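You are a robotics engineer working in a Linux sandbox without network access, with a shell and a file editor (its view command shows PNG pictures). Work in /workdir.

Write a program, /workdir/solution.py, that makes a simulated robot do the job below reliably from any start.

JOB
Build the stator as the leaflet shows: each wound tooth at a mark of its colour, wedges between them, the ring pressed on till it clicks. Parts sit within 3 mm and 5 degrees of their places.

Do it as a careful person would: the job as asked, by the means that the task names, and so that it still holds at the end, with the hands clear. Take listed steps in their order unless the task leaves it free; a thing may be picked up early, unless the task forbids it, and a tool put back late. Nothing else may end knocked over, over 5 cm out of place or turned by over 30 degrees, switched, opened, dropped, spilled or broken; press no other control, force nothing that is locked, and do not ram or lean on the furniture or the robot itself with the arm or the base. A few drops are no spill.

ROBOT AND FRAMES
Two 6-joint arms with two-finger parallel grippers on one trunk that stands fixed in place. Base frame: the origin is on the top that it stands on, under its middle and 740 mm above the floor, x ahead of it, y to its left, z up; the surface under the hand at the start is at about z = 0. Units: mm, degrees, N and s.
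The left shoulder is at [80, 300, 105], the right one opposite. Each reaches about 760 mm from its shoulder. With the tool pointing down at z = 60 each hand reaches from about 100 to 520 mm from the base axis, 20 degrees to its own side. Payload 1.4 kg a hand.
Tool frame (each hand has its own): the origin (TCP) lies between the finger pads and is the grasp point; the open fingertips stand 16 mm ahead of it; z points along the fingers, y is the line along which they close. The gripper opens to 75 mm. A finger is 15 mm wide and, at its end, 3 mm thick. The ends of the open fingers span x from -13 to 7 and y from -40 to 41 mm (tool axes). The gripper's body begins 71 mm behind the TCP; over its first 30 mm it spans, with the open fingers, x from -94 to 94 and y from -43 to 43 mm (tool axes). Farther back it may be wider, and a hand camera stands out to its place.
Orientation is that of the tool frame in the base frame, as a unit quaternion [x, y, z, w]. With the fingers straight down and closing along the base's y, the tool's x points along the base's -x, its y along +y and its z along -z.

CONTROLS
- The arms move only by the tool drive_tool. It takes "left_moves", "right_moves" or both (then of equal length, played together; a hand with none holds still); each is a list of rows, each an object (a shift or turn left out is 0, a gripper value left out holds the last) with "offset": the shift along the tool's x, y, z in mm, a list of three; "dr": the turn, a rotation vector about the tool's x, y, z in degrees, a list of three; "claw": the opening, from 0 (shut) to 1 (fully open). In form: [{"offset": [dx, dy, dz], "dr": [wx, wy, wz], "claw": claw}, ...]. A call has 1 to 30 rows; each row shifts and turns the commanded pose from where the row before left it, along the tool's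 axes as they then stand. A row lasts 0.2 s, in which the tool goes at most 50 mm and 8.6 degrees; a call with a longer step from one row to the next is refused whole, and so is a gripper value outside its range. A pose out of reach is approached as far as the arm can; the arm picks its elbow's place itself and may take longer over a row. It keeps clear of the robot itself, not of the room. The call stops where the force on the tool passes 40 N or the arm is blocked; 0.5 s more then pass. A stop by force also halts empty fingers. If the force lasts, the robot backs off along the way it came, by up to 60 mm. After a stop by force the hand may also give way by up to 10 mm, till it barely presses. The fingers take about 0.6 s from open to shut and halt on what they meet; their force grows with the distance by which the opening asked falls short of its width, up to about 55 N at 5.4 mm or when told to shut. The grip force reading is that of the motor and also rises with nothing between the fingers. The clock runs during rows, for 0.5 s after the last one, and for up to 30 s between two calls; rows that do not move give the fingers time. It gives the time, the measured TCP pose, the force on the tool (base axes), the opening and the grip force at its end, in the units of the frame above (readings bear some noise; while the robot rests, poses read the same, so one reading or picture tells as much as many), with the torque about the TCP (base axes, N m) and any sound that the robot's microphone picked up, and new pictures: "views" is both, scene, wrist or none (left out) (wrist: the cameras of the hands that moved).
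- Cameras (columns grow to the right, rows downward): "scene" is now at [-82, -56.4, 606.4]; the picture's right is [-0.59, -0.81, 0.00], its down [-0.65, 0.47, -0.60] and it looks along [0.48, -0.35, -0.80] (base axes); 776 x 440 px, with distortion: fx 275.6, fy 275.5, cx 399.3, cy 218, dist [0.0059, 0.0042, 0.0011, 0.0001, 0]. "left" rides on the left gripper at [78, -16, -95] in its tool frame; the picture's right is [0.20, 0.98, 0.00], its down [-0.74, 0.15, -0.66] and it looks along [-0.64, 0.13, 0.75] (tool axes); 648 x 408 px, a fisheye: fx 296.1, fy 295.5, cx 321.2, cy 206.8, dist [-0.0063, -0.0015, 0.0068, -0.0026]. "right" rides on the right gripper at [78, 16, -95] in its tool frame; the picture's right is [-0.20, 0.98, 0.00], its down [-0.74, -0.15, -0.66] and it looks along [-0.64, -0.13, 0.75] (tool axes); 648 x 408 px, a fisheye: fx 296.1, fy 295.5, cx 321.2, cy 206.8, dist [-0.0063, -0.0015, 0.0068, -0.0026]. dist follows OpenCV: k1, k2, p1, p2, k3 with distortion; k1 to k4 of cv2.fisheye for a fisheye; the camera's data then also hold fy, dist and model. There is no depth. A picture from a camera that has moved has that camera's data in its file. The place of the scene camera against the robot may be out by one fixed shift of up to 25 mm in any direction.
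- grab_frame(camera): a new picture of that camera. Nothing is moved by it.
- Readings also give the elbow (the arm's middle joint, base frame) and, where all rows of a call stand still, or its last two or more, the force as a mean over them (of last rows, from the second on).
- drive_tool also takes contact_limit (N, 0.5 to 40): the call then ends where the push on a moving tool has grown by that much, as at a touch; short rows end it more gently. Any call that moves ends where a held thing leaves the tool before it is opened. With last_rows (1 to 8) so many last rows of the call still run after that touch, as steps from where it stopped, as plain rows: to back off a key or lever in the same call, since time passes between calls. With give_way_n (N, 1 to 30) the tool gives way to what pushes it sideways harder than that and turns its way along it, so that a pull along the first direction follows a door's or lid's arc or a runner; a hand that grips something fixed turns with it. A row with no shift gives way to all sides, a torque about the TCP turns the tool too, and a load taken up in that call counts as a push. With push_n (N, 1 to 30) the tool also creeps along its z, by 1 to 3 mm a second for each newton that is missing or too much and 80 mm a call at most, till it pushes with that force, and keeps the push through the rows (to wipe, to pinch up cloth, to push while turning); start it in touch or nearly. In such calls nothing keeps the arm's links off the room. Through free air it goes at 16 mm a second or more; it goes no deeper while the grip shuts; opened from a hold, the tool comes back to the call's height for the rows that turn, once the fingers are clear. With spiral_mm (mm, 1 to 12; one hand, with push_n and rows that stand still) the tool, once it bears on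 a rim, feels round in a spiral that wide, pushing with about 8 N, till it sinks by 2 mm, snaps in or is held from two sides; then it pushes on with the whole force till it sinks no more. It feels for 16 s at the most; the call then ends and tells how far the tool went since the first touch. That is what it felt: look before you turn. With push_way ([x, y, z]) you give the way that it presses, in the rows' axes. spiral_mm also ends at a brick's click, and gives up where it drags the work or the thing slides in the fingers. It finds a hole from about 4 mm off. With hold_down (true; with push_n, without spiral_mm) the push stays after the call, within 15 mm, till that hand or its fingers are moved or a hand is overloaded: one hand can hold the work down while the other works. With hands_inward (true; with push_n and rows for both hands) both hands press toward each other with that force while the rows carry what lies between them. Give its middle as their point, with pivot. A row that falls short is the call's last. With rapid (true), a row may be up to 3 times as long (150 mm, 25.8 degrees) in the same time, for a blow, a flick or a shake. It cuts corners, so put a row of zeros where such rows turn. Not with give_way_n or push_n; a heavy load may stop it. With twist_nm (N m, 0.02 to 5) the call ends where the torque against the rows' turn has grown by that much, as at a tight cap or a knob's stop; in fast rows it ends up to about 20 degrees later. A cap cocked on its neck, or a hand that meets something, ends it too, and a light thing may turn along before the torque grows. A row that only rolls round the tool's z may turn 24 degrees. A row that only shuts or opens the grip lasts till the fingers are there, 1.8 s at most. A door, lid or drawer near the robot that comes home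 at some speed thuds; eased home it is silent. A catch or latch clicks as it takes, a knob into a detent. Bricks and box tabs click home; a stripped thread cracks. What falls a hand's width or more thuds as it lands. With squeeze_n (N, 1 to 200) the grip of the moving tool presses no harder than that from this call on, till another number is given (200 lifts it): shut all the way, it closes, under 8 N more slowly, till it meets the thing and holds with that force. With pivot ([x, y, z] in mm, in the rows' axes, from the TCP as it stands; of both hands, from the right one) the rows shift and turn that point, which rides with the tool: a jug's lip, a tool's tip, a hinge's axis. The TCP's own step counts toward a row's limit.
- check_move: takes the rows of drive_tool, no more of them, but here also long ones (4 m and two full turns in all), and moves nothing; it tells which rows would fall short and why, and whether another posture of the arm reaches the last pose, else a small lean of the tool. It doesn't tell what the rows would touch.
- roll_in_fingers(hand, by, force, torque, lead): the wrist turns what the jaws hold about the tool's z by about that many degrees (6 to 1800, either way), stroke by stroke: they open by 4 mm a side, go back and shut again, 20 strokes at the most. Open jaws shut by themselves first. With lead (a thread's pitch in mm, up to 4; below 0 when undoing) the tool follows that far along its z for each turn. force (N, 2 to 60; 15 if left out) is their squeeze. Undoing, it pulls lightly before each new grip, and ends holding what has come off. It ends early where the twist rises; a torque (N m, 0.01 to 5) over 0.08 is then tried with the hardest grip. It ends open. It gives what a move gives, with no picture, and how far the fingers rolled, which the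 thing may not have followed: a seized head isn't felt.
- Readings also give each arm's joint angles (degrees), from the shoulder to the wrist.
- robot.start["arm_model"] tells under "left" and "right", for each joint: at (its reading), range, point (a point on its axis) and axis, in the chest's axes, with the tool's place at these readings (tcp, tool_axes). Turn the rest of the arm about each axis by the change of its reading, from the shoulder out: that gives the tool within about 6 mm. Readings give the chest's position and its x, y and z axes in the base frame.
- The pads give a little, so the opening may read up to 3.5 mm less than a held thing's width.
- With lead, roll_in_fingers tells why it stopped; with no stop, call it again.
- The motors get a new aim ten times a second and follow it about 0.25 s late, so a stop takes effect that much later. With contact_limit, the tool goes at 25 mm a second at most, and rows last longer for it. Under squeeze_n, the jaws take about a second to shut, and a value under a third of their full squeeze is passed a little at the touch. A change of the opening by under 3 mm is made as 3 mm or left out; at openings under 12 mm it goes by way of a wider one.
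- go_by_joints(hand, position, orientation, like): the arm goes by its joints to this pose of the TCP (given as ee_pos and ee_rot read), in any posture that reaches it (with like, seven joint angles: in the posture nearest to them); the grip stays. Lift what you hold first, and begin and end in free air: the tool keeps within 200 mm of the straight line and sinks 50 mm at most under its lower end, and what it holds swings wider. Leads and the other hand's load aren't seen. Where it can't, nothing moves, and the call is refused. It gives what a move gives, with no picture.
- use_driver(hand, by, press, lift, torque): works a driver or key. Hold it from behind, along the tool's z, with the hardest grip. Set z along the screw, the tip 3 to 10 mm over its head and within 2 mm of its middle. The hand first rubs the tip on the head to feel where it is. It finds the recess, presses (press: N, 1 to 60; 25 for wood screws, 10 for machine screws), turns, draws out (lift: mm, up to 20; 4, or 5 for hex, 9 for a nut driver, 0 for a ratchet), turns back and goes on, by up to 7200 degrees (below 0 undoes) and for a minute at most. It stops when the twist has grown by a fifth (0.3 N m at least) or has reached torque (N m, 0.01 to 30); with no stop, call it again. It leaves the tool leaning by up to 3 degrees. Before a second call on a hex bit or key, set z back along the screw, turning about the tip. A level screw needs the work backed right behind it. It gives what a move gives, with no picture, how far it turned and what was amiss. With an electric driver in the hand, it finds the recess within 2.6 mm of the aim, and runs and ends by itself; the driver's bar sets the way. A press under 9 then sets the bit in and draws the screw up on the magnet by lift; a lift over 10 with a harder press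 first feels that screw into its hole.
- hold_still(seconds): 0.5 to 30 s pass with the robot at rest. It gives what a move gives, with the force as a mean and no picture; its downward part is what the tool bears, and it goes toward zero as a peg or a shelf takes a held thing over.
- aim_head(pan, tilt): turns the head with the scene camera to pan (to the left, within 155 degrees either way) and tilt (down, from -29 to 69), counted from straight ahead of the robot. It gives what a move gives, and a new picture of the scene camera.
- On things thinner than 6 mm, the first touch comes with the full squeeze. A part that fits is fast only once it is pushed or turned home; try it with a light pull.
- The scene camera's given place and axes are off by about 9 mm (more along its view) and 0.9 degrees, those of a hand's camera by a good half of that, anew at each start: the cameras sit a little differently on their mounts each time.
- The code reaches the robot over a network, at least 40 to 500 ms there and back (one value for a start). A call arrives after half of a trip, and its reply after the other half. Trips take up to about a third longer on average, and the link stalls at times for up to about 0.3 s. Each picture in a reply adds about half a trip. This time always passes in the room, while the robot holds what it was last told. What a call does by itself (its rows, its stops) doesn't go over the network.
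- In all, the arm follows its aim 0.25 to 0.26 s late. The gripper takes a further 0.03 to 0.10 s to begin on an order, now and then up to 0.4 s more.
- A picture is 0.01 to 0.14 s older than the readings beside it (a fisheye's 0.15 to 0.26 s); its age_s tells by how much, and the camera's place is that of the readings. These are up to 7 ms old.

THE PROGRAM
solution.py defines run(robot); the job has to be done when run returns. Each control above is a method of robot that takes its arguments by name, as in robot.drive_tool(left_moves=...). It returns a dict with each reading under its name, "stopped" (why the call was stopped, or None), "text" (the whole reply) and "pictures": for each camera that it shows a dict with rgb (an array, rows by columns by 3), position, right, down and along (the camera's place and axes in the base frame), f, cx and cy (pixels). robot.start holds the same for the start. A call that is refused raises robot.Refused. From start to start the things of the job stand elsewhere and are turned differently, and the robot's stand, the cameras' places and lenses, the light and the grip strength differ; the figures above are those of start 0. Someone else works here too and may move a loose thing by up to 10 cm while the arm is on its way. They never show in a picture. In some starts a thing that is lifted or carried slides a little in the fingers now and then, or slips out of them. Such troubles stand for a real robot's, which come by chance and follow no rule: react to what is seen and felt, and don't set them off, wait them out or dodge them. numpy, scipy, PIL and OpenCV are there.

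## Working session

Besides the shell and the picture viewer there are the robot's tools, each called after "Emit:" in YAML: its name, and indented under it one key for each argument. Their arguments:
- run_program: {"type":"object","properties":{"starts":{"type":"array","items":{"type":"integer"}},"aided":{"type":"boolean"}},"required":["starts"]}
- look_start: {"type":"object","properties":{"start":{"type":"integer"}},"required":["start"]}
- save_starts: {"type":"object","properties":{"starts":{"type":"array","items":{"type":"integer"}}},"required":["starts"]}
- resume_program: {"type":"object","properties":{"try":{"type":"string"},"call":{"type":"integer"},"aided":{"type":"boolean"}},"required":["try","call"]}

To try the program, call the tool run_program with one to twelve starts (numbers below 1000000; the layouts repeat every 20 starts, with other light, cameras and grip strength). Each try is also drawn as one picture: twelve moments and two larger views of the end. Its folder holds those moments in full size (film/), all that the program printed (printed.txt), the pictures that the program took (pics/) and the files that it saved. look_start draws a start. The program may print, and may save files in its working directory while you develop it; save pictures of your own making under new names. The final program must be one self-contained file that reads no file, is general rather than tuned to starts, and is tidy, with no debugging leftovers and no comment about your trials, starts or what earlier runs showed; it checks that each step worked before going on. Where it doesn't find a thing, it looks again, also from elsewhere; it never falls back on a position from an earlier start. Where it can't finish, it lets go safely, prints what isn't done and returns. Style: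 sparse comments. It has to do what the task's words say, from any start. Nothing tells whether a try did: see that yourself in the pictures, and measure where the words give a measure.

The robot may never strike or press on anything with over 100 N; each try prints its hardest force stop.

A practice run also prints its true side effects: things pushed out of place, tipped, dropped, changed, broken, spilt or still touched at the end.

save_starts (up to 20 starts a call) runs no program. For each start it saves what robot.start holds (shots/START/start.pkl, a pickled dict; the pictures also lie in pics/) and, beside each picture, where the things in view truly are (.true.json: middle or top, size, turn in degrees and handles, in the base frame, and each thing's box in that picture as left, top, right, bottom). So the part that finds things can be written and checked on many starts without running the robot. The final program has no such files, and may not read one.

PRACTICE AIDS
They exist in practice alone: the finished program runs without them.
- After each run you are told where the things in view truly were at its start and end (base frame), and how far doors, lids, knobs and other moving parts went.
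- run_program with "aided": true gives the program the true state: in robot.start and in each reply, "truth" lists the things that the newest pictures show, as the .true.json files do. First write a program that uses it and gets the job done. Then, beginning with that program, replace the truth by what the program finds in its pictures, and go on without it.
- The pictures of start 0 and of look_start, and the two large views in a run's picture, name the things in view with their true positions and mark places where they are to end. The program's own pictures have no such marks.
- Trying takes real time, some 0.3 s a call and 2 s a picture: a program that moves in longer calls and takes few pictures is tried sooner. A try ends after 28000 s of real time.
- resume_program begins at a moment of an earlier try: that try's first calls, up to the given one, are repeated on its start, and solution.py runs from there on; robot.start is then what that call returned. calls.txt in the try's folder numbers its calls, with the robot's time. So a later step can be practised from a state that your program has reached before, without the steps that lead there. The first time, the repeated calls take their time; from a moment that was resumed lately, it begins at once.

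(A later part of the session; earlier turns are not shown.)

```bash
cd /workdir; cat src/d_arm.py
```

```text
# ---------------------------------------------------------------- arms

PLAY = np.array([0.27, 0.68, 0.5, 0.42, 0.42, 0.38])  # how far friction makes each joint trail its command
STIFFNESS = np.array([80, 80, 80, 10, 10, 10.0])  # N m per radian
PARKED = np.array([0, -25, 60, 83, 0, 0.0])
LOOKOUT = np.array([-12, 80, 84, 0.0])
CLEAR = 97  # nothing on the table stands higher
TIP = np.array([-2.5, 0, 16])  # between the fingertips
PALM = np.vstack([box(np.linspace(-94, 94, 19), np.linspace(-43, 43, 9), [-71]), box((-94, 94), (-43, 0, 43), (-86, -101))])


def tool_pose(reply, hand):
    M = shift(*reply[hand + '_ee_pos'])
    M[:3, :3] = Rotation.from_quat(reply[hand + '_ee_rot']).as_matrix()
    return M


def drawn_back(q, other):
    """A high posture with the yaw of q, its roll halfway to that of another."""
    return np.r_[q[0], PARKED[1:5], (q[5] + other[5]) / 2]


def still(count):
    return [{'offset': [0, 0, 0]} for _ in range(count)]


def finger_points(opening, between=False):
    """Points on the fingers, and perhaps midway between them, in the tool frame."""
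    points = []
    for z in (16, 11, 5, -2, -11, -19, -27, -36, -45, -58):
        back, inner, outer = (np.interp(-z, (-16, 10.8, 45, 71), values)
                              for values in ((-8.5, -31.8, -63.1, -87), (0, 0.7, 3.1, 5), (2.8, 7.7, 21.7, 24)))
        ys = [side * (opening / 2 + y) for side in (-1, 1) for y in (inner, outer)]
        points.append(box(np.linspace(back, 3.6, 5), ys + [0] * between, [z]))
    return np.vstack(points)


def hand_points(opening):
    return np.vstack([finger_points(opening, True), PALM])


class Arm:
    """Moves one hand in true coordinates: the joints' readings plus their estimated offsets."""

    def __init__(self, robot, hand):
        self.robot, self.hand, self.base = robot, hand, BASE[hand]
        self.offsets, self.lag = np.zeros(6), np.zeros(6)
        self.mount = inv(tool_pose(robot.start, hand)) @ camera_pose(robot.start['pictures'][hand])
        self.heard = ''
        self.read(robot.start)
        self.parked = self.aloft = False
        self.held = self.hold = None  # the part in the fingers, and its pose in the tool frame
        self.span, self.steepest, self.leaflet = 0, 87.4, None

    def read(self, reply):
        self.reply, self.q = reply, inverse(self.hand, tool_pose(reply, self.hand))
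        self.width = reply[self.hand + '_width']
        self.heard += str(reply.get('heard') or '')

    @property
    def pose(self):
        return self.pose_at(self.q)

    def pose_at(self, q):
        return forward(self.hand, q + self.offsets)

    def allows(self, q):
        return (LOWEST < q).all() and (q < HIGHEST).all() and q[3] < self.steepest - 60 / (q[2] - 13.8)

    def solve(self, M):
        """The joint readings that put the tool at M, or None."""
        q = inverse(self.hand, M) - self.offsets
        return q if self.allows(q) else None

    def leaning(self, M, most=45, pivot=None):
        """M, leant outward about the pivot as little as brings it in reach, or None."""
        if self.solve(M) is not None:
            return M
        wrist = (M @ inv(WRIST_TO_TOOL))[:3, 3] - self.base
        frame = shift(*(M[:3, 3] if pivot is None else pivot)) @ turn('z', bearing(wrist))
        outward = np.clip((230 - np.hypot(*wrist[:2])) / 20, 0, 3)  # near the base, leaning alone gains no height

        def leant(angle):
            return frame @ shift(outward * angle) @ turn('y', -angle) @ inv(frame) @ M

        for angle in (*range(4, most, 4), most):
            if self.solve(leant(angle)) is not None:
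                for step in (2, 1, 0.5, 0.25):
                    if angle > step and self.solve(leant(angle - step)) is not None:
                        angle -= step
                return leant(angle)
        return None

    def joints(self, M, pivot=None):
        roll = inverse(self.hand, M)[5] - self.offsets[5]
        excess = np.sign(roll) * np.clip(abs(roll) - HIGHEST[5] + 0.5, 0, 4)
        M = self.leaning(M @ turn('z', 1.5 * excess), pivot=pivot)
        if M is None:
            raise Trouble('a pose is out of reach')
        return self.solve(M)

    def bend(self, q, force):
        """How far the commands must lead the soft joints for the fingertips to press straight down."""
        levers = [apply(self.pose_at(q + axis), TIP)[2] - apply(self.pose_at(q), TIP)[2] for axis in np.eye(6)]
        return -np.degrees(force * np.degrees(levers) / 1000 / STIFFNESS)

    def lowest(self, M, load=None):
        """The lowest point of the fingers and their load, with the tool at M."""
        if load is None:
            load = apply(self.hold, self.held.kind.shape.corners) if self.held else np.zeros((0, 3))
        points = apply(M, np.vstack([hand_points(self.width), load]))
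        return points[points[:, 2].argmin()]

    def line(self, start, end, pivot=None):
        """Joint readings along a straight line; pivot is in the tool frame."""
        change = to_vector(inv(start) @ end)
        n = int(np.linalg.norm(change[:3]) / 20) + 1
        poses = [start @ from_vector(change * (k + 1) / n) for k in range(n)]
        return [self.joints(M, None if pivot is None else apply(M, pivot)) for M in poses]

    def climb(self, M, load=None):
        """The way up from M to where the hand clears everything, and away from the arm's own base."""
        low = self.lowest(M, load)
        path = self.line(M, shift(z=CLEAR - low[2]) @ M, apply(inv(M), low)) if low[2] < CLEAR - 8 else []
        top = self.pose_at(path[-1]) if path else M
        out = (top[:3, 3] - self.base) * [1, 1, 0]
        if np.linalg.norm(out) < 190:
            path.append(self.joints(shift(*unit(out) * 210 - out) @ top))
        return path

    def route(self, M):
        """Up, across and down to M."""
        down = [*self.climb(M)[::-1], self.joints(M)]
        if self.aloft:
            return [drawn_back(down[0], self.q), *down]
        up = [self.q, *self.climb(self.pose)]
        return up[1:] + self.across(up[-1], down[0]) + down

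    def across(self, start, end):
        """Stations between two postures that keep the arm off the leaflet and its load from dipping."""
        stations = []
        if abs(start[0] - end[0]) > 30:  # an arc would swing wide
            middle = self.pose_at((start + end) / 2)
            out = (self.pose_at(start)[:2, 3] + self.pose_at(end)[:2, 3]) / 2 - self.base[:2]
            middle[:2, 3] = self.base[:2] + unit(out) * max(np.linalg.norm(out), 240)
            stations = [] if self.leaning(middle) is None else [self.joints(middle)]
        legs = np.vstack([np.linspace(a, b, 6)[1:] for a, b in zip([start, *stations], [*stations, end])])[:-1]
        if min(map(self.leeway, legs)) < min(45, self.leeway(start) - 5, self.leeway(end) - 5):
            note('detour')
            return [drawn_back(start, end), drawn_back(end, start)]
        poses = [self.pose_at(q) for q in legs]
        lows = [self.lowest(M) for M in poses]
        if min(low[2] for low in lows) > CLEAR - 10:
            return stations
        return [self.joints(shift(z=max(0, CLEAR - low[2])) @ M, low) for M, low in zip(poses, lows)]

    def leeway(self, q):
        return 60 if self.leaflet is None else LEAFLET.distance(apply(inv(self.leaflet), bulk(self.hand, q + self.offsets)), 60)

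    def rows(self, path, speed=45, swing=8.3):
        """Rows along a path of joint readings, each led by the play of the joints that move."""
        rows, q, lag, way = [], self.q, self.lag, np.zeros(6)
        for goal in path:
            moving = np.abs(goal - q) > 0.03
            start, way = q + lag, np.where(moving, np.sign(goal - q), way)
            q, lag = goal, np.where(moving, PLAY * way, np.clip(lag, -PLAY, PLAY))
            for n in itertools.count(1):
                poses = [forward(self.hand, start + (q + lag - start) * k / n) for k in range(n + 1)]
                steps = np.array([to_vector(inv(A) @ B) for A, B in zip(poses, poses[1:])])
                if (np.linalg.norm(steps.reshape(n, 2, 3), axis=2) < [speed, swing]).all():
                    break
            rows += [{'offset': step[:3].tolist(), 'dr': step[3:].tolist()} for step in steps]
        return rows, q + lag, way

    def possible(self, path):
        """Whether the robot's own body leaves the path free."""
        reply = self.robot.check_move(**{self.hand + '_moves': self.rows(path, 250, 60)[0][:30]})
        note('check', reply['text'][:150])
        return 'fall short' not in reply['text']

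    def drive(self, rows, **options):
        try:
            self.read(self.robot.drive_tool(**{self.hand + '_moves': rows}, **options))
        except self.robot.Refused as refusal:
            raise Trouble(f'a move was refused: {refusal}') from refusal
        if self.held and self.width < self.span - 6:
            name, self.held = self.held.kind.name, None
            raise Trouble(f'the {name} has slipped out')
        return not self.reply['stopped'] and 'out of reach' not in self.reply['text']

    def move(self, path, opening=None, speed=45, **options):
        self.parked = self.aloft = False
        for _ in range(3):
            rows, aim, way = self.rows(path, speed)
            if opening is not None:
                rows[0]['claw'] = opening / 75
            before = path[-2] if len(path) > 1 else self.q
            done = all(self.drive(rows[k:k + 30], **options) for k in range(0, len(rows), 30))
            followed = way * (self.q - before) > 0.05
            free = np.where(followed, PLAY * way, np.clip(aim - self.q, -PLAY, PLAY))
            self.lag = (aim - self.q if self.bears() else free) * done
            if 'joint 4 at its end' not in self.reply['text']:
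                break
            self.jump(np.minimum(self.q, HIGHEST - 1))  # the command has run ahead of the wrist
            self.steepest = max(self.steepest - 0.5, 85.4)
            path = path[np.linalg.norm(np.array(path) - self.q, axis=1).argmin():]
        return done

    def jump(self, q):
        """Goes to a posture whatever the last command was."""
        M, angles = forward(self.hand, q), self.reply[self.hand + '_joint angles']
        try:
            self.read(self.robot.go_by_joints(hand=self.hand, position=M[:3, 3].tolist(), like=angles,
                                              orientation=Rotation.from_matrix(M[:3, :3]).as_quat().tolist()))
            self.lag = q - self.q
        except self.robot.Refused:
            self.lag = np.zeros(6)
        note('jump', q, self.lag)

    def travel(self, M, opening=None):
        for _ in range(2):
            if self.move(self.route(M), opening):
                return
        raise Trouble('the way is blocked')

    def slide(self, M, speed=25, pivot=None, **options):
        return self.move(self.line(self.pose, M, pivot), speed=speed, **options)

    def settle(self, M, point=(0, 0, 0), within=1.0, height=3.0):
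        """Works against the joints' friction until a point of the tool is where it would be at M.

        Returns whether the tool hangs free."""
        for _ in range(6):
            miss, q = apply(M, point) - apply(self.pose, point), self.joints(M, apply(M, point))
            if self.bears():
                break
            if np.hypot(*miss[:2]) > 3 or abs(miss[2]) > height or twist(self.pose, self.pose_at(q)) > 1.2:
                done = self.move([np.where(np.abs(q - self.q) > 0.15, q, self.q)])
            elif np.hypot(*miss[:2]) > within:  # yaw and elbow stick least
                axes = np.eye(6)[[0, 2]]
                J = np.array([apply(self.pose_at(self.q + axis), point) - apply(self.pose, point) for axis in axes])
                done = self.move([self.q + 0.8 * np.linalg.solve(J[:, :2].T, miss[:2]) @ axes])
            else:
                break
            if not done:
                break
        note('settled', _, apply(self.pose, point) - apply(M, point), self.reply[self.hand + '_ft_force'])
        return not self.bears()

    def bears(self):
        """Whether the tool presses down or sideways by more than the joints' friction accounts for."""
        x, y, z = self.reply[self.hand + '_ft_force']
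        return max(z, np.hypot(x, y) - 4) > 6 + 1000 / np.linalg.norm(self.pose[:2, 3] - self.base[:2])

    def feel_table(self, M):
        """Goes down past M till the fingertips touch; returns how much higher than reckoned the table lies."""
        self.slide(M, 15)
        press([self], [self.joints(shift(z=-self.lowest(M)[2] - 4) @ M)], 4)
        height = self.lowest(self.pose)[2]
        note('table', height, self.reply[self.hand + '_ft_force'])
        if height > 9:
            raise Trouble('a finger has landed on something')
        return height

    def rise(self):
        for _ in range(3):
            try:
                path = self.climb(self.pose)
            except Trouble:  # a joint is at its end
                path = [np.clip(self.q - (0, 6, 0, 0, 0, 0), LOWEST + 3, HIGHEST - 3)]
            if path:
                self.move(path)

    def withdraw(self, q):
        """Goes to a high posture, drawing back before it turns."""
        for attempt in range(3):
            if not self.aloft:
                self.rise()
            if attempt == 2:
                self.jump(drawn_back(self.q, self.q))
            self.aloft = self.move([q] if self.aloft else [drawn_back(self.q, q), q])
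            if self.aloft:
                return
        raise Trouble(f'the {self.hand} arm cannot withdraw')

    def park(self):
        if not self.parked:
            self.withdraw(PARKED)
            self.parked = True

    def grip(self, opening, **options):
        self.drive([{'offset': [0, 0, 0], 'claw': min(1.0, opening / 75)}], **options)

    def look(self):
        picture = self.robot.grab_frame(camera=self.hand)['pictures'][self.hand]
        return View(picture, self.pose @ self.mount, [(fingers_shape(self.width), inv(self.mount))])

    def learn_mount(self):
        """Finds the fingers in the hand's own pictures."""
        sights = []
        for opening in (15, 41, 75):
            self.grip(opening)
            picture = self.robot.grab_frame(camera=self.hand)['pictures'][self.hand]
            sights.append((View(picture, np.eye(4)), fingers_shape(self.width, DARK)))
        guesses = [inv(self.mount) @ shift(*d) for d in ((0, 0, 0), (7, 0, -7), (-7, 0, 7), (0, 7, 0), (0, -7, 0))]
        fit = max((Fit(sights, guess, (5, 5, 5, 0.4, 0.4, 0.4), reaches=(16, 12, 8, 5, 3, 2)) for guess in guesses),
                  key=lambda each: each.score)
        note('mount', fit.score, to_vector(self.mount @ fit.pose))
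        if fit.score > 0.4:
            self.mount = inv(fit.pose)
        return fit.score > 0.4


def press(arms, postures, force):
    """Presses down with the fingertips, which bear on the work in these postures."""
    plans = [arm.rows([q + arm.bend(q, force)], 6, 2) for arm, q in zip(arms, postures)]
    count = max(len(plan[0]) for plan in plans) + 2
    reply = arms[0].robot.drive_tool(**{arm.hand + '_moves': (plan[0] + still(count))[:count] for arm, plan in zip(arms, plans)})
    for arm, plan in zip(arms, plans):
        arm.read(reply)
        arm.lag = np.zeros(6) if reply['stopped'] else plan[1] - arm.q
    return reply


class Frame:
    """A running estimate of both arms' joint offsets and of the housing's place."""

    def __init__(self, arms, housing):
        self.arms = arms
        self.state = np.r_[np.zeros(12), housing[:2, 3], bearing(housing[:, 0])]
        self.covariance = np.diag(np.square([1.5] * 12 + [15, 15, 1.5]))

    def housing(self, state=None):
        x, y, yaw = (self.state if state is None else state)[12:]
        return shift(x, y) @ turn('z', yaw)

    def learn(self, arm, view, fit):
        seen, first = arm.mount @ inv(view.camera) @ fit.pose, 6 * self.arms.index(arm)

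        def error(state):
            return to_vector(inv(self.housing(state)) @ forward(arm.hand, arm.q + state[first:first + 6]) @ seen)

        miss = error(self.state)
        J = np.stack([error(self.state + d / 100) - miss for d in np.eye(15)], 1) * 100
        noise = 9 * np.linalg.inv(fit.information) + np.diag(np.square([1.5] * 3 + [0.3] * 3))
        gain = self.covariance @ J.T @ np.linalg.inv(J @ self.covariance @ J.T + noise)
        self.state = self.state - gain @ miss
        self.covariance = self.covariance - gain @ J @ self.covariance
        for k, each in enumerate(self.arms):
            each.offsets = self.state[6 * k:6 * k + 6]
```

```bash
cd /workdir; cat src/f_plan.py; cat src/b_shapes.py
```

```text
# ---------------------------------------------------------------- planning

PAD = shift(3, 0, -10)  # from the middle of the pads to the TCP
POLE = np.array([-10.0, 0])
POSTS = np.array([POLE, BASE['left'][:2], BASE['right'][:2]])
FEET = [(Shape([(arc(radius, range(0, 360, 30), (0, height)), NONE)]), shift(*spot))
        for spot, radius, height in zip([POLE, *POSTS], (62, 42, 44, 44), (50, 110, 60, 60))]
RELAY = 16  # the cost of putting a part down on the way


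class Seat:
    """A place in the housing's frame."""

    def __init__(self, kind, pose):
        self.kind, self.pose, self.filled = kind, pose, False
        self.fitter = None  # the arm that filled it, with its hold and opening


class Pick:
    """One way to take a part; hold is the part's pose in the tool frame once the fingers have squared it."""

    def __init__(self, cost, arm, tool, hold, opening, width, final):
        self.cost, self.arm, self.tool, self.hold = cost, arm, tool, hold
        self.opening, self.width, self.final = opening, width, final
        self.way_out = []

    def like(self, other, within=12):
        return other is not None and self.arm is other.arm and twist(self.tool, other.tool) < within


def room(points, obstacles, most=15):
    return min([most] + [shape.distance(apply(inv(M), points), most) for shape, M in obstacles])


def arm_clear(arm, q, obstacles):
    balls = bulk(arm.hand, q + arm.offsets)[:9]
    lowest = balls[:, 2].min()
    return lowest > 50 and room(balls, [each for each in obstacles if lowest < CLEAR + 35 or each[0] is LEAFLET], 50) > 45


def crowding(arm, M):
    """How far the gripper reaches into the space round the arm's base or the camera's pole."""
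    points = apply(M, hand_points(50))[:, :2]
    return max(0, 62 - np.linalg.norm(points - arm.base[:2], axis=1).min(), 25 - np.linalg.norm(points - POLE, axis=1).min())


def strain(q):
    return max(0, abs(q[5]) - 104) / 2 + max(0, abs(q[5]) - 112) * 2 + max(0, 50 - q[2]) / 5


def end_on(part, tool):
    """By how many degrees the hand's camera looks too nearly along the part to measure it well."""
    return max(0, 32 - np.degrees(np.arccos(min(1, abs(part.pose[:3, 2] @ tool[:3, :3] @ (0.63, 0, -0.77))))))


def picks(arms, part, obstacles, plain=False):
    """Ways to take a part, cheapest first."""
    upright = abs(part.pose[2, 2]) > 0.9
    swings = {0: 0} if plain else {0: 0, 10: 2, 20: 4, 30: 6, 42: 8} if upright else {50: 0, 56: 3, 62: 8, 90: 0}
    skews = (0, 5, -5) if plain else (0, 5, -5, 10, -10, 15, -15)
    near = [(shape, M) for shape, M in obstacles + FEET if apart(M, part.pose) < shape.radius + part.kind.shape.radius + 170]
    found, floor = [], max(0, apply(part.pose, part.kind.shape.corners)[:, 2].min())
    grips = [grip for grip in part.kind.grips if grip[-1] or not plain]
    for twin, (frame, width, cost, final), flip, swing in itertools.product(
            part.kind.twins, grips, (0, 180), sorted({*swings, *(-swing for swing in swings)})):
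        pads = part.pose @ twin @ frame @ turn('z', flip) @ turn('y', swing) @ DOWN
        if pads[2, 2] > -0.7:
            continue
        points = hand_points(width + 15)
        pads = shift(z=max(0, floor + 1.5 - apply(pads @ PAD, points[:50])[:, 2].min())) @ pads
        for arm in arms:
            for skew in skews:
                tool = pads @ turn('x', skew) @ PAD
                q = arm.solve(tool)
                if q is None or crowding(arm, tool) > 30 or apply(tool, PALM)[:, 2].min() < floor + 8:
                    continue
                gap = min(room(apply(tool @ shift(z=-back), points), near) for back in (0, 20, 40))
                if gap > -5 and arm_clear(arm, q, obstacles):
                    total = (cost + swings[abs(swing)] + abs(skew) / 3 + skew ** 2 / 25 + strain(q)
                             + max(0, 5 - gap) ** 2 / 3 + crowding(arm, tool) + end_on(part, pads) * 12 / width)
                    found.append(Pick(total, arm, tool, inv(pads @ PAD) @ part.pose, width + 15 + abs(skew) / 3, width,
                                      final and abs(swing) < part.kind.swing))
                    if gap > 5 and np.linalg.norm(tool[:2, 3] - arm.base[:2]) > 160 and not crowding(arm, tool @ shift(z=-30)):
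                        break
    return sorted(found, key=lambda pick: pick.cost)


def way_out(pick, part, away, obstacles):
    """Joint readings that lift a gripped part clear, aslant along away if there is room."""
    arm, load = pick.arm, apply(pick.hold, part.kind.shape.corners)
    points, low = np.vstack([load, hand_points(pick.width)]), apply(inv(pick.tool), arm.lowest(pick.tool, load))
    for slope, side in itertools.product((1.2, 0.6), (0, 35, -35)) if away.any() else ():
        step = apply(turn('z', side), slope * away) + (0, 0, 1)
        poses = [shift(*step * height + (0, 0, 10)) @ pick.tool for height in (0, 12, 24, 36, 48, 60)]
        path = [arm.joints(M, apply(M, low)) for M in poses]
        if min(room(apply(arm.pose_at(q), points), obstacles) for q in path[1:]) > 7:
            return path + arm.climb(arm.pose_at(path[-1]), load)
    return arm.climb(pick.tool, load)


def placing(arm, kind, hold, place):
    """The cheapest way to bring a held part into a place in the housing: its cost and the hold to go by."""
    best = np.inf, None
    for twin in kind.twins:
        goal = shift(z=kind.mouth - apply(place, kind.nose)[2]) @ place
        tool = goal @ inv(hold @ twin)
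        leant = arm.leaning(tool, 14, apply(goal, kind.nose)) if tool[2, 2] < -0.5 else None
        if leant is not None:
            lean = tilt(leant @ inv(tool))
            cost = lean / 2 + max(0, lean - 4) ** 2 / 1.5 + strain(arm.solve(leant)) + crowding(arm, leant)
            if cost < best[0]:
                best = cost, hold @ twin
    return best


def fingering(arm, frames):
    """Ways to press the shut fingertips on the origin of one of the frames, as cost and pose, cheapest first."""
    found = []
    for frame in frames:
        M = arm.leaning(shift(z=20) @ frame @ DOWN @ shift(*-TIP), 40, frame[:3, 3] + (0, 0, 20))
        q = None if M is None else arm.solve(shift(z=-20) @ M)
        if q is not None and arm.allows(q + arm.bend(q, 20)):
            found.append((tilt(M @ DOWN) ** 2 / 80 + strain(q) + np.abs(arm.bend(q, 5)[3:]).sum(), arm.pose_at(q)))
    return sorted(found, key=lambda each: each[0])


def stances(arms, ring):
    """Ways for both hands to press on opposite points of the ring with the arms well apart, best first."""
    found = []
    for angle in range(30, 151, 15):
        ways = []
        for arm, side in zip(arms, (angle, angle + 180)):
            frames = [shift(*ring[:3, 3]) @ turn('z', side) @ shift(81.5, 0, 15) @ turn('y', lean) @ turn('z', yaw)
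                      for lean in (0, 10, 20) for yaw in (60, 90, 120, -60, -90, -120)]
            ways.append([(cost, M, bulk(arm.hand, arm.solve(M))) for cost, M in fingering(arm, frames)])
        pairs = [(a[0] + b[0] + max(0, 160 - distance_matrix(a[2], b[2]).min()) ** 2 / 60, a[1], b[1])
                 for a, b in itertools.product(*ways)]
        found += sorted(pairs, key=lambda each: each[0])[:1]
    return [poses for _, *poses in sorted(found, key=lambda each: each[0])]


# ---------------------------------------------------------------- shapes

NONE, RED, YELLOW, BLUE, CREAM, WOOD, COPPER, STEEL, MAT, DARK, HAND = range(11)
COLOURS = (RED, YELLOW, BLUE)


class Shape:
    """Convex solids, each of one material. The outlines of the key materials are sought in pictures."""

    def __init__(self, solids, keys=()):
        self.keys, self.first, planes, points, tangents = keys, [], [], [], []
        for corners, _ in solids:
            hull = ConvexHull(corners)
            self.first.append(len(planes))
            planes += list(np.unique(hull.equations.round(4), axis=0))
            for i, neighbours in enumerate(hull.neighbors):
                for k, j in enumerate(neighbours):
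                    if j > i and hull.equations[i, :3] @ hull.equations[j, :3] < 0.9995:
                        a, b = corners[np.delete(hull.simplices[i], k)]
                        n = int(np.linalg.norm(b - a) / 2 + 0.6)
                        points += [a + (b - a) * (t + 0.5) / n for t in range(n)]
                        tangents += [unit(b - a)] * n
        self.planes, self.points, self.tangents = np.float32(planes), np.array(points), np.array(tangents)
        self.materials = np.array([material for _, material in solids])
        self.corners = np.vstack([corners for corners, _ in solids])
        self.middle = (self.corners.min(0) + self.corners.max(0)) / 2
        self.radius = np.linalg.norm(self.corners - self.middle, axis=1).max()

    def distance(self, points, most):
        """Roughly how far the nearest of the points lies outside."""
        points = points[np.linalg.norm(points - self.middle, axis=1) < self.radius + most]
        if not len(points):
            return most
        return np.maximum.reduceat(points @ self.planes[:, :3].T + self.planes[:, 3], self.first, 1).min()


def cast(rays, bodies):
    """Depth and material of what each ray from the origin meets first."""
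    depth, material = np.full(len(rays), np.inf), np.full(len(rays), NONE)
    for shape, M in bodies:
        c = apply(M, shape.middle)
        i = np.flatnonzero(c @ c - np.maximum(rays @ c, 0) ** 2 < shape.radius ** 2)
        if not len(i):
            continue
        slope = np.float32(rays[i] @ M[:3, :3]) @ shape.planes[:, :3].T
        slope[slope == 0] = 1e-9
        t = -(shape.planes[:, :3] @ np.float32(inv(M)[:3, 3]) + shape.planes[:, 3]) / slope
        enter = np.maximum.reduceat(np.where(slope < 0, t, 0), shape.first, 1)
        enter[enter >= np.minimum.reduceat(np.where(slope > 0, t, np.inf), shape.first, 1)] = np.inf
        nearer = enter.min(1) < depth[i]
        depth[i[nearer]], material[i[nearer]] = enter.min(1)[nearer], shape.materials[enter.argmin(1)[nearer]]
    return depth, material


def box(*spans):
    return np.array(list(itertools.product(*spans)), float)


def taper(xs, halves, zs):
    return np.vstack([box([x], (-w, w), zs) for x, w in zip(xs, halves)])


def rounded(x, half, zs, ry, rz):
    arc = np.linspace(0, np.pi / 2, 4)
    return np.array([[x, side * (half + ry * (np.cos(t) - 1)), z + up * rz * (np.sin(t) - 1)]
                     for side in (-1, 1) for z, up in zip(zs, (-1, 1)) for t in arc])


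def arc(radius, angles, zs):
    return np.array([[radius * np.cos(a), radius * np.sin(a), z] for a in np.radians(angles) for z in zs])


def tooth_shape(colour):
    """Origin in the middle of the foot, the dovetail toward +x."""
    def flange(xs, half):
        return np.vstack([rounded(x, half, (0, 68), 3.8, 3.8) for x in xs])
    winding = np.vstack([rounded(-12.6, 12.7, (0.6, 67.4), 5.7, 9), rounded(7.5, 17.6, (0.6, 67.4), 10.6, 9)])
    steel = (13.4, 54.6)
    return Shape([(flange((-14.5, -12.6), 13.35), colour), (flange((7.5, 9.5), 18.2), colour),
                  (box((-12.6, 7.5), (-7, 7), (0, 68)), colour), (winding, COPPER),
                  (taper((-18.3, -14.5), (13.9, 8.1), steel), STEEL), (box((9.5, 10.9), (-6.8, 6.8), steel), STEEL),
                  (taper((10.9, 19.5), (3.8, 7), steel), STEEL)], (colour,))


def housing_shape():
    """Origin on the table, a red slot toward +x."""
    solids = [(arc(102.4, range(0, 360, 5), (0, 8.8)), STEEL)]
    for k in range(9):
        wall = np.vstack([arc(85.4, range(-20, 21, 5), (8.8, RIM)), box([69.4], (-25.3, 25.3), (8.8, RIM))])
        for corners, material in ((wall, STEEL), (box((79, 85), (-7, 7), (RIM - 0.1, RIM + 0.1)), COLOURS[k % 3]),
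                                  (box((88.1, 100.3), (-9, 9), (8.7, 8.9)), COLOURS[k % 3])):
            solids.append((apply(turn('z', 40 * k), corners), material))
    return Shape(solids, COLOURS)


def fingers_shape(opening, material=HAND):
    """The roots stay of the material HAND, whose edges are never sought."""
    levels = [((-8.5, 3.6), (-0.07, 2.8), 16), ((-31.8, 3.5), (0.7, 7.7), -10.8),
              ((-63.1, 3.7), (3.07, 21.7), -45), ((-63.1, 3.7), (3.07, 21.7), -55)]
    solids = []
    for side in (-1, 1):
        cuts = [box(xs, [side * (opening / 2 + y) for y in ys], [z]) for xs, ys, z in levels]
        solids += [(np.vstack(pair), each) for *pair, each in zip(cuts, cuts[1:], (material, material, HAND))]
    return Shape(solids, (material,))


RIM = 62.4
HOUSING = housing_shape()
# Origin in the middle of the foot, the thick edge toward +x.
WEDGE = Shape([(np.vstack([taper((-12.3, 12.3), (2.2, 5.1), (4.1, 73.9)), taper((-10.4, 10.5), (1.5, 3.9), (0, 78))]), CREAM)],
              (CREAM,))
# Origin in the middle of the lower edge; it leans back toward +x.
LEAFLET = Shape([(apply(turn('y', 30), box((-5, 10), (-235, 235), (0, 300))), NONE)])
RACK = Shape([(box((-78, 78), (-58, 58), (0, 27.7)), WOOD)], (WOOD,))
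POCKETS = [shift(52 * i, 40 * j, 6) for i in (-1, 0, 1) for j in (-1, 0, 1)]
RING = Shape([(np.vstack([arc(r, (a, a + 9), zs) for r in radii]), DARK)
              for radii, zs in (((73.3, 89.4), (7.5, 15)), ((86, 89.4), (0, 7.5))) for a in range(0, 360, 9)], (DARK,))


class Kind:
    """A sort of part.

    grips: frame (y along the closing line, z toward the part's top), width, cost, whether it can seat the part
    rests: the ways it can rest on the table; twins: the turns that leave it the same
    nose: the point that enters its seat first; mouth: the height at which it does
    swing: how far the fingers may lean along their pads and still seat it
    """

    def __init__(self, name, shape, grips, rests, twins=(), span=360, sight=0, nose=(0, 0, 0), mouth=RIM, swing=35):
        self.name, self.shape, self.grips, self.rests, self.twins = name, shape, grips, rests, [np.eye(4), *twins]
        self.span, self.sight, self.nose, self.mouth, self.swing = span, sight, np.array(nose, float), mouth, swing
        self.crown = np.array([3, 0, shape.corners[:, 2].max()])


class Part:
    def __init__(self, kind, pose, pocket=None):
        self.kind, self.pose, self.pocket = kind, pose, pocket

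    @property
    def middle(self):
        return apply(self.pose, self.kind.shape.middle)

    def overlaps(self, other):
        """Whether two findings are likely of one part."""
        return np.linalg.norm(self.middle - other.middle) < (40 if self.kind is other.kind else 26)


def lying(shape, angle):
    M = turn('y', 90) @ turn('z', -angle) @ shift(*-shape.middle)
    return shift(z=-apply(M, shape.corners)[:, 2].min()) @ M


def tooth_kind(name, colour):
    shape = tooth_shape(colour)
    grips = [(shift(0.6, 0, 41) @ turn('z', 90), 38, 0, True), (shift(2, 0, 44), 35, 6, False)]
    grips += [(turn('z', 90 + angle) @ shift(0, 1.8, 41), 42, 10, False) for angle in (-42, 42)]
    rests = [np.eye(4)] + [lying(shape, angle) for angle in (99, 180, 42, 0)]
    return Kind(name, shape, grips, rests, [shift(z=68) @ turn('x', 180)], sight=50, nose=(15, 0, 13.4))


TEETH = [tooth_kind('red tooth', RED), tooth_kind('yellow tooth', YELLOW), tooth_kind('blue tooth', BLUE)]
WEDGES = Kind('wedge', WEDGE, [(shift(0, 0, 60) @ turn('z', 90), 24.6, 0, True), (shift(0, 0, 60), 8, 3, True)],
              [lying(WEDGE, 97), np.eye(4), lying(WEDGE, 0)], [shift(z=78) @ turn('x', 180)], sight=6, mouth=76, swing=70)
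RINGS = Kind('ring', RING, [(shift(81.3, 0, 12) @ turn('z', 90), 16, 0, True)], [np.eye(4)],
             [turn('z', angle) for angle in range(40, 360, 40)], span=1, swing=15)
```

```bash
cd /workdir; cat dev/lv.sh; ls runs | tail -15; bash dev/lv.sh runs/051_start194 555 620 '^$' 170 | head -120
```

```text
#!/bin/bash
# lv.sh DIR FROM TO : log lines by call number
awk -v a=$2 -v b=$3 '{n=$1; sub("#","",n); if (n+0>=a && n+0<=b || $1!~/^#/) print}' /workdir/runs/$1/log.txt | grep -avE "${4:-s (check|ways|settled)}" | sed -E 's/confirm .* at/confirm/; s/^(#[0-9]+ s[0-9]+) [0-9]+s/\1/; s/ state .*//' | cut -c1-${5:-150}
050_start173
050_start176
050_start178
051_start165
051_start186
051_start187
051_start188
051_start189
051_start190
051_start192
051_start194
051_start195
051_start197
051_start199
051_start203awk: fatal: cannot open file `/workdir/runs/runs/051_start194/log.txt' for reading: No such file or directory
```

```bash
cd /workdir; bash dev/lv.sh 051_start194 545 620 's (check|ways)' 170 | head -120; ls runs/051_start194 | grep -v -E 'state|pkl' | tail -25
```

```text
#546 s91 sight 0.90 dhold [-0.8 0.2 -0.3 1.0 0.4 -0.2] H 0.79 dH [1.6 -2.1 0.6]
#548 s91 settled 1 [0.6 -0.6 2.5] [-3.8 -1.0 -3.0]
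#549 s92 sight 0.92 dhold [0.0 0.3 -0.3 0.1 0.2 0.4] H 0.76 dH [1.1 -1.4 0.4]
#549 s92 settled 0 [0.9 -0.4 2.4] [-3.8 -1.0 -3.0]
#551 s92 settled 1 [-1.2 -0.5 -0.9] [3.9 0.4 0.9]
#552 s92 down depth 8.8 of 50.6 nose [2.2 1.4] rot [0.3 -0.9 0.1] F [6.7 1.4 2.5]
#553 s92 down depth 20.9 of 50.6 nose [-0.3 -0.2] rot [0.3 0.1 -0.3] F [4.9 1.0 2.4]
#554 s92 down depth 50.7 of 50.6 nose [-1.6 0.6] rot [-0.1 0.2 0.2] F [3.4 1.0 0.5]
#557 s93 confirm [-0.8 0.5 0.0 -0.0 -0.0 -0.1] TRUE r -1.2 z 47.0 dyaw 1 tilt 0
#559 s94 confirm [-1.0 0.6 0.0 -0.0 0.0 -0.0] TRUE r -1.2 z 47.0 dyaw 1 tilt 0
#561 s95 confirm [-1.0 0.2 0.0 -0.0 -0.0 -0.4]
#563 s96 confirm [1.3 0.3 -0.0 -0.0 0.0 -0.0] TRUE r 1.7 z 47.0 dyaw 1 tilt 0
#565 s97 confirm [-0.1 -0.1 0.0 0.0 0.0 0.2] TRUE r 0.2 z 47.0 dyaw 1 tilt 0
#567 s98 confirm [0.8 0.1 0.0 -0.0 0.0 -0.3] TRUE r 0.4 z 47.0 dyaw 1 tilt 0
#569 s99 confirm [1.4 -0.2 -0.0 0.0 0.0 -0.4] TRUE r 1.4 z 47.0 dyaw 1 tilt 0
#571 s100 confirm [-0.2 0.0 -0.0 0.0 0.0 -0.4]
#573 s101 confirm [-0.9 0.3 0.0 -0.0 -0.0 0.9] TRUE r -0.7 z 47.0 dyaw 1 tilt 0
#575 s102 confirm [0.7 -0.2 -0.0 0.0 0.0 0.5] TRUE r 0.4 z 47.0 dyaw 1 tilt 0
#575 s102 plan ring [731.6 -258.6] right w16 cost 22.7 roll -109 tilt 18 -> seat 0
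#577 s103 inspect 0.55 [729.5 -267.5 7.5] yaw 0 tilt 0 up [0.0 0.0] moved 9
#577 s103 plan ring [729.5 -267.5] right w16 cost 21.8 roll -108 tilt 18 -> seat 0
#579 s104 closer 0.50 0.74 [0.0 -0.4 -0.5 0.6]
#580 s104 settled 1 [0.6 0.4 -0.6] [5.3 1.1 1.5]
#582 s104 table -0.52 [-3.4 0.2 5.2]
#583 s104 settled 0 [-0.4 0.7 1.4] [-1.1 -0.6 2.2]
#584 s104 grip w 15.4 off [1.9 1.7 -3.3]
#588 s105 sight 0.57 dhold [-2.4 -0.9 -5.1 1.1 0.8 -1.8] H 0.16 dH [-0.8 0.2 4.7]
#590 s105 settled 2 [-0.4 0.4 -0.2] [-1.2 -0.8 -2.8]
#591 s106 held 0.48 dhold [-0.2 -0.2 -1.0 -0.5 0.4 0.3]
#591 s107 sight 0.48 dhold [-0.2 -0.2 -1.0 -0.5 0.4 0.3] H 0.93 dH [0.2 1.6 -1.2]
#593 s108 sight 0.52 dhold [-0.2 0.1 0.2 0.2 -0.2 -0.4] H 0.98 dH [-1.3 2.2 -2.6]
#595 s108 settled 2 [0.6 -0.2 -0.0] [0.0 -0.4 0.6]
#596 s108 down depth 6.5 of 6.9 nose [1.1 -0.6] rot [0.2 0.1 0.3] F [1.5 -0.7 2.6]
#602 s109 ring 0.62 0.89 at [-1.1 -0.1 -1.6 0.1 -0.4 -0.0] dH [2.6 3.4 -2.7]
#605 s109 settled 1 [0.5 -0.7 -0.7] [3.6 -3.7 2.3]
#605 s109 stance left 10.26 [-41.1 43.7 54.0 74.9 -3.5 104.4] [77.4 22.7 19.3]
#607 s110 ring 0.95 0.70 at [0.9 -0.5 0.2 0.3 -0.0 0.0] dH [1.0 -0.7 -0.1]
#613 s110 settled 4 [0.6 -0.1 -1.1] [3.0 -0.1 2.7]
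#613 s110 stance right 9.54 [11.0 43.3 52.5 80.6 7.9 27.0] [-78.4 -23.6 18.9]
#614 s110 press 1 [0.6 -0.8 3.0 -0.8 0.6 5.2] [1.4 -1.5 3.0 1.8 -0.5 5.6] None
#615 s110 press 4 [2.0 1.4 2.3 0.2 -0.5 7.6] [1.5 -0.1 2.4 3.2 -0.1 9.5] None
   #616 heard: snap
#616 s110 press 8 [0.3 0.9 0.8 -0.5 0.9 10.0] [1.6 -2.1 1.0 2.7 0.5 10.3] snap
s087_sight.jpg
s088_sight.jpg
s089_confirm.jpg
s090_rack.jpg
s091_sight.jpg
s092_sight.jpg
s093_confirm.jpg
s094_confirm.jpg
s095_confirm.jpg
s096_confirm.jpg
s097_confirm.jpg
s098_confirm.jpg
s099_confirm.jpg
s100_confirm.jpg
s101_confirm.jpg
s102_confirm.jpg
s103_inspect.jpg
s104_closer.jpg
s105_sight.jpg
s106_held.jpg
s107_sight.jpg
s108_sight.jpg
s109_ring.jpg
s110_ring.jpg
solution.py
```

```bash
cd /workdir; cat dev/mo.py; tail -3 runs/051_start194/log.txt | cut -c1-900; cd runs/051_start194; python ../../dev/mo.py /tmp/m.png 3 s102_confirm.jpg s105_sight.jpg s107_sight.jpg s108_sight.jpg s109_ring.jpg s110_ring.jpg; sed -n 586,620p calls.txt | cut -c1-200
```

```text
import sys,cv2,numpy as np,glob
# mo.py OUT cols file[:x,y,w,h]...
out,cols=sys.argv[1],int(sys.argv[2]);L=[]
for a in sys.argv[3:]:
    f,_,c=a.partition(':');f=sorted(glob.glob(f))[0];im=cv2.imread(f)
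    if c: x,y,w,h=map(int,c.split(','));im=im[y:y+h,x:x+w]
    W=1300//cols;im=cv2.resize(im,(W,int(im.shape[0]*W/im.shape[1])),interpolation=cv2.INTER_AREA);cv2.putText(im,f.split('/')[-1][:14],(4,14),0,.5,(255,255,255),1);L.append(im)
h=max(i.shape[0] for i in L);L=[np.pad(i,((0,h-i.shape[0]),(0,0),(0,0))) for i in L];L+=[L[0]*0]*(-len(L)%cols)
cv2.imwrite(out,np.vstack([np.hstack(L[k:k+cols]) for k in range(0,len(L),cols)]))
   #616 heard: snap
#616 s110 829s press 8 [0.3 0.9 0.8 -0.5 0.9 10.0] [1.6 -2.1 1.0 2.7 0.5 10.3] snap
#622 s110 836s end filled [3, 3, 3, 9, 1] clicked True t 841  tooth min [-0.6 -0.8 0.0 -4.1 0.0] max [0.3 1.3 0.0 3.9 180.0] wedge min [-8.6 -0.6 0.0 -4.1 0.0] max [3.2 0.7 1.0 1.9 11.0]
586 786.9 s drive_tool
587 789.3 s drive_tool
588 789.4 s grab_frame
589 791.1 s drive_tool
590 791.9 s drive_tool
591 792.0 s grab_frame
592 794.3 s drive_tool
593 794.4 s grab_frame
594 796.2 s drive_tool
595 797.0 s drive_tool
596 798.2 s drive_tool
597 799.2 s drive_tool
598 800.2 s drive_tool
599 801.0 s drive_tool
600 804.2 s drive_tool
601 809.3 s drive_tool
602 809.4 s grab_frame
603 811.2 s drive_tool
604 812.6 s drive_tool
605 813.4 s drive_tool
606 816.8 s drive_tool
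607 816.9 s grab_frame
608 819.0 s drive_tool
609 820.4 s drive_tool
610 821.1 s drive_tool
611 821.9 s drive_tool
612 822.7 s drive_tool
613 823.5 s drive_tool
614 825.4 s drive_tool
615 826.9 s drive_tool
616 828.8 s drive_tool
617 831.4 s drive_tool
618 832.5 s drive_tool
619 833.5 s drive_tool
620 836.7 s drive_tool
```

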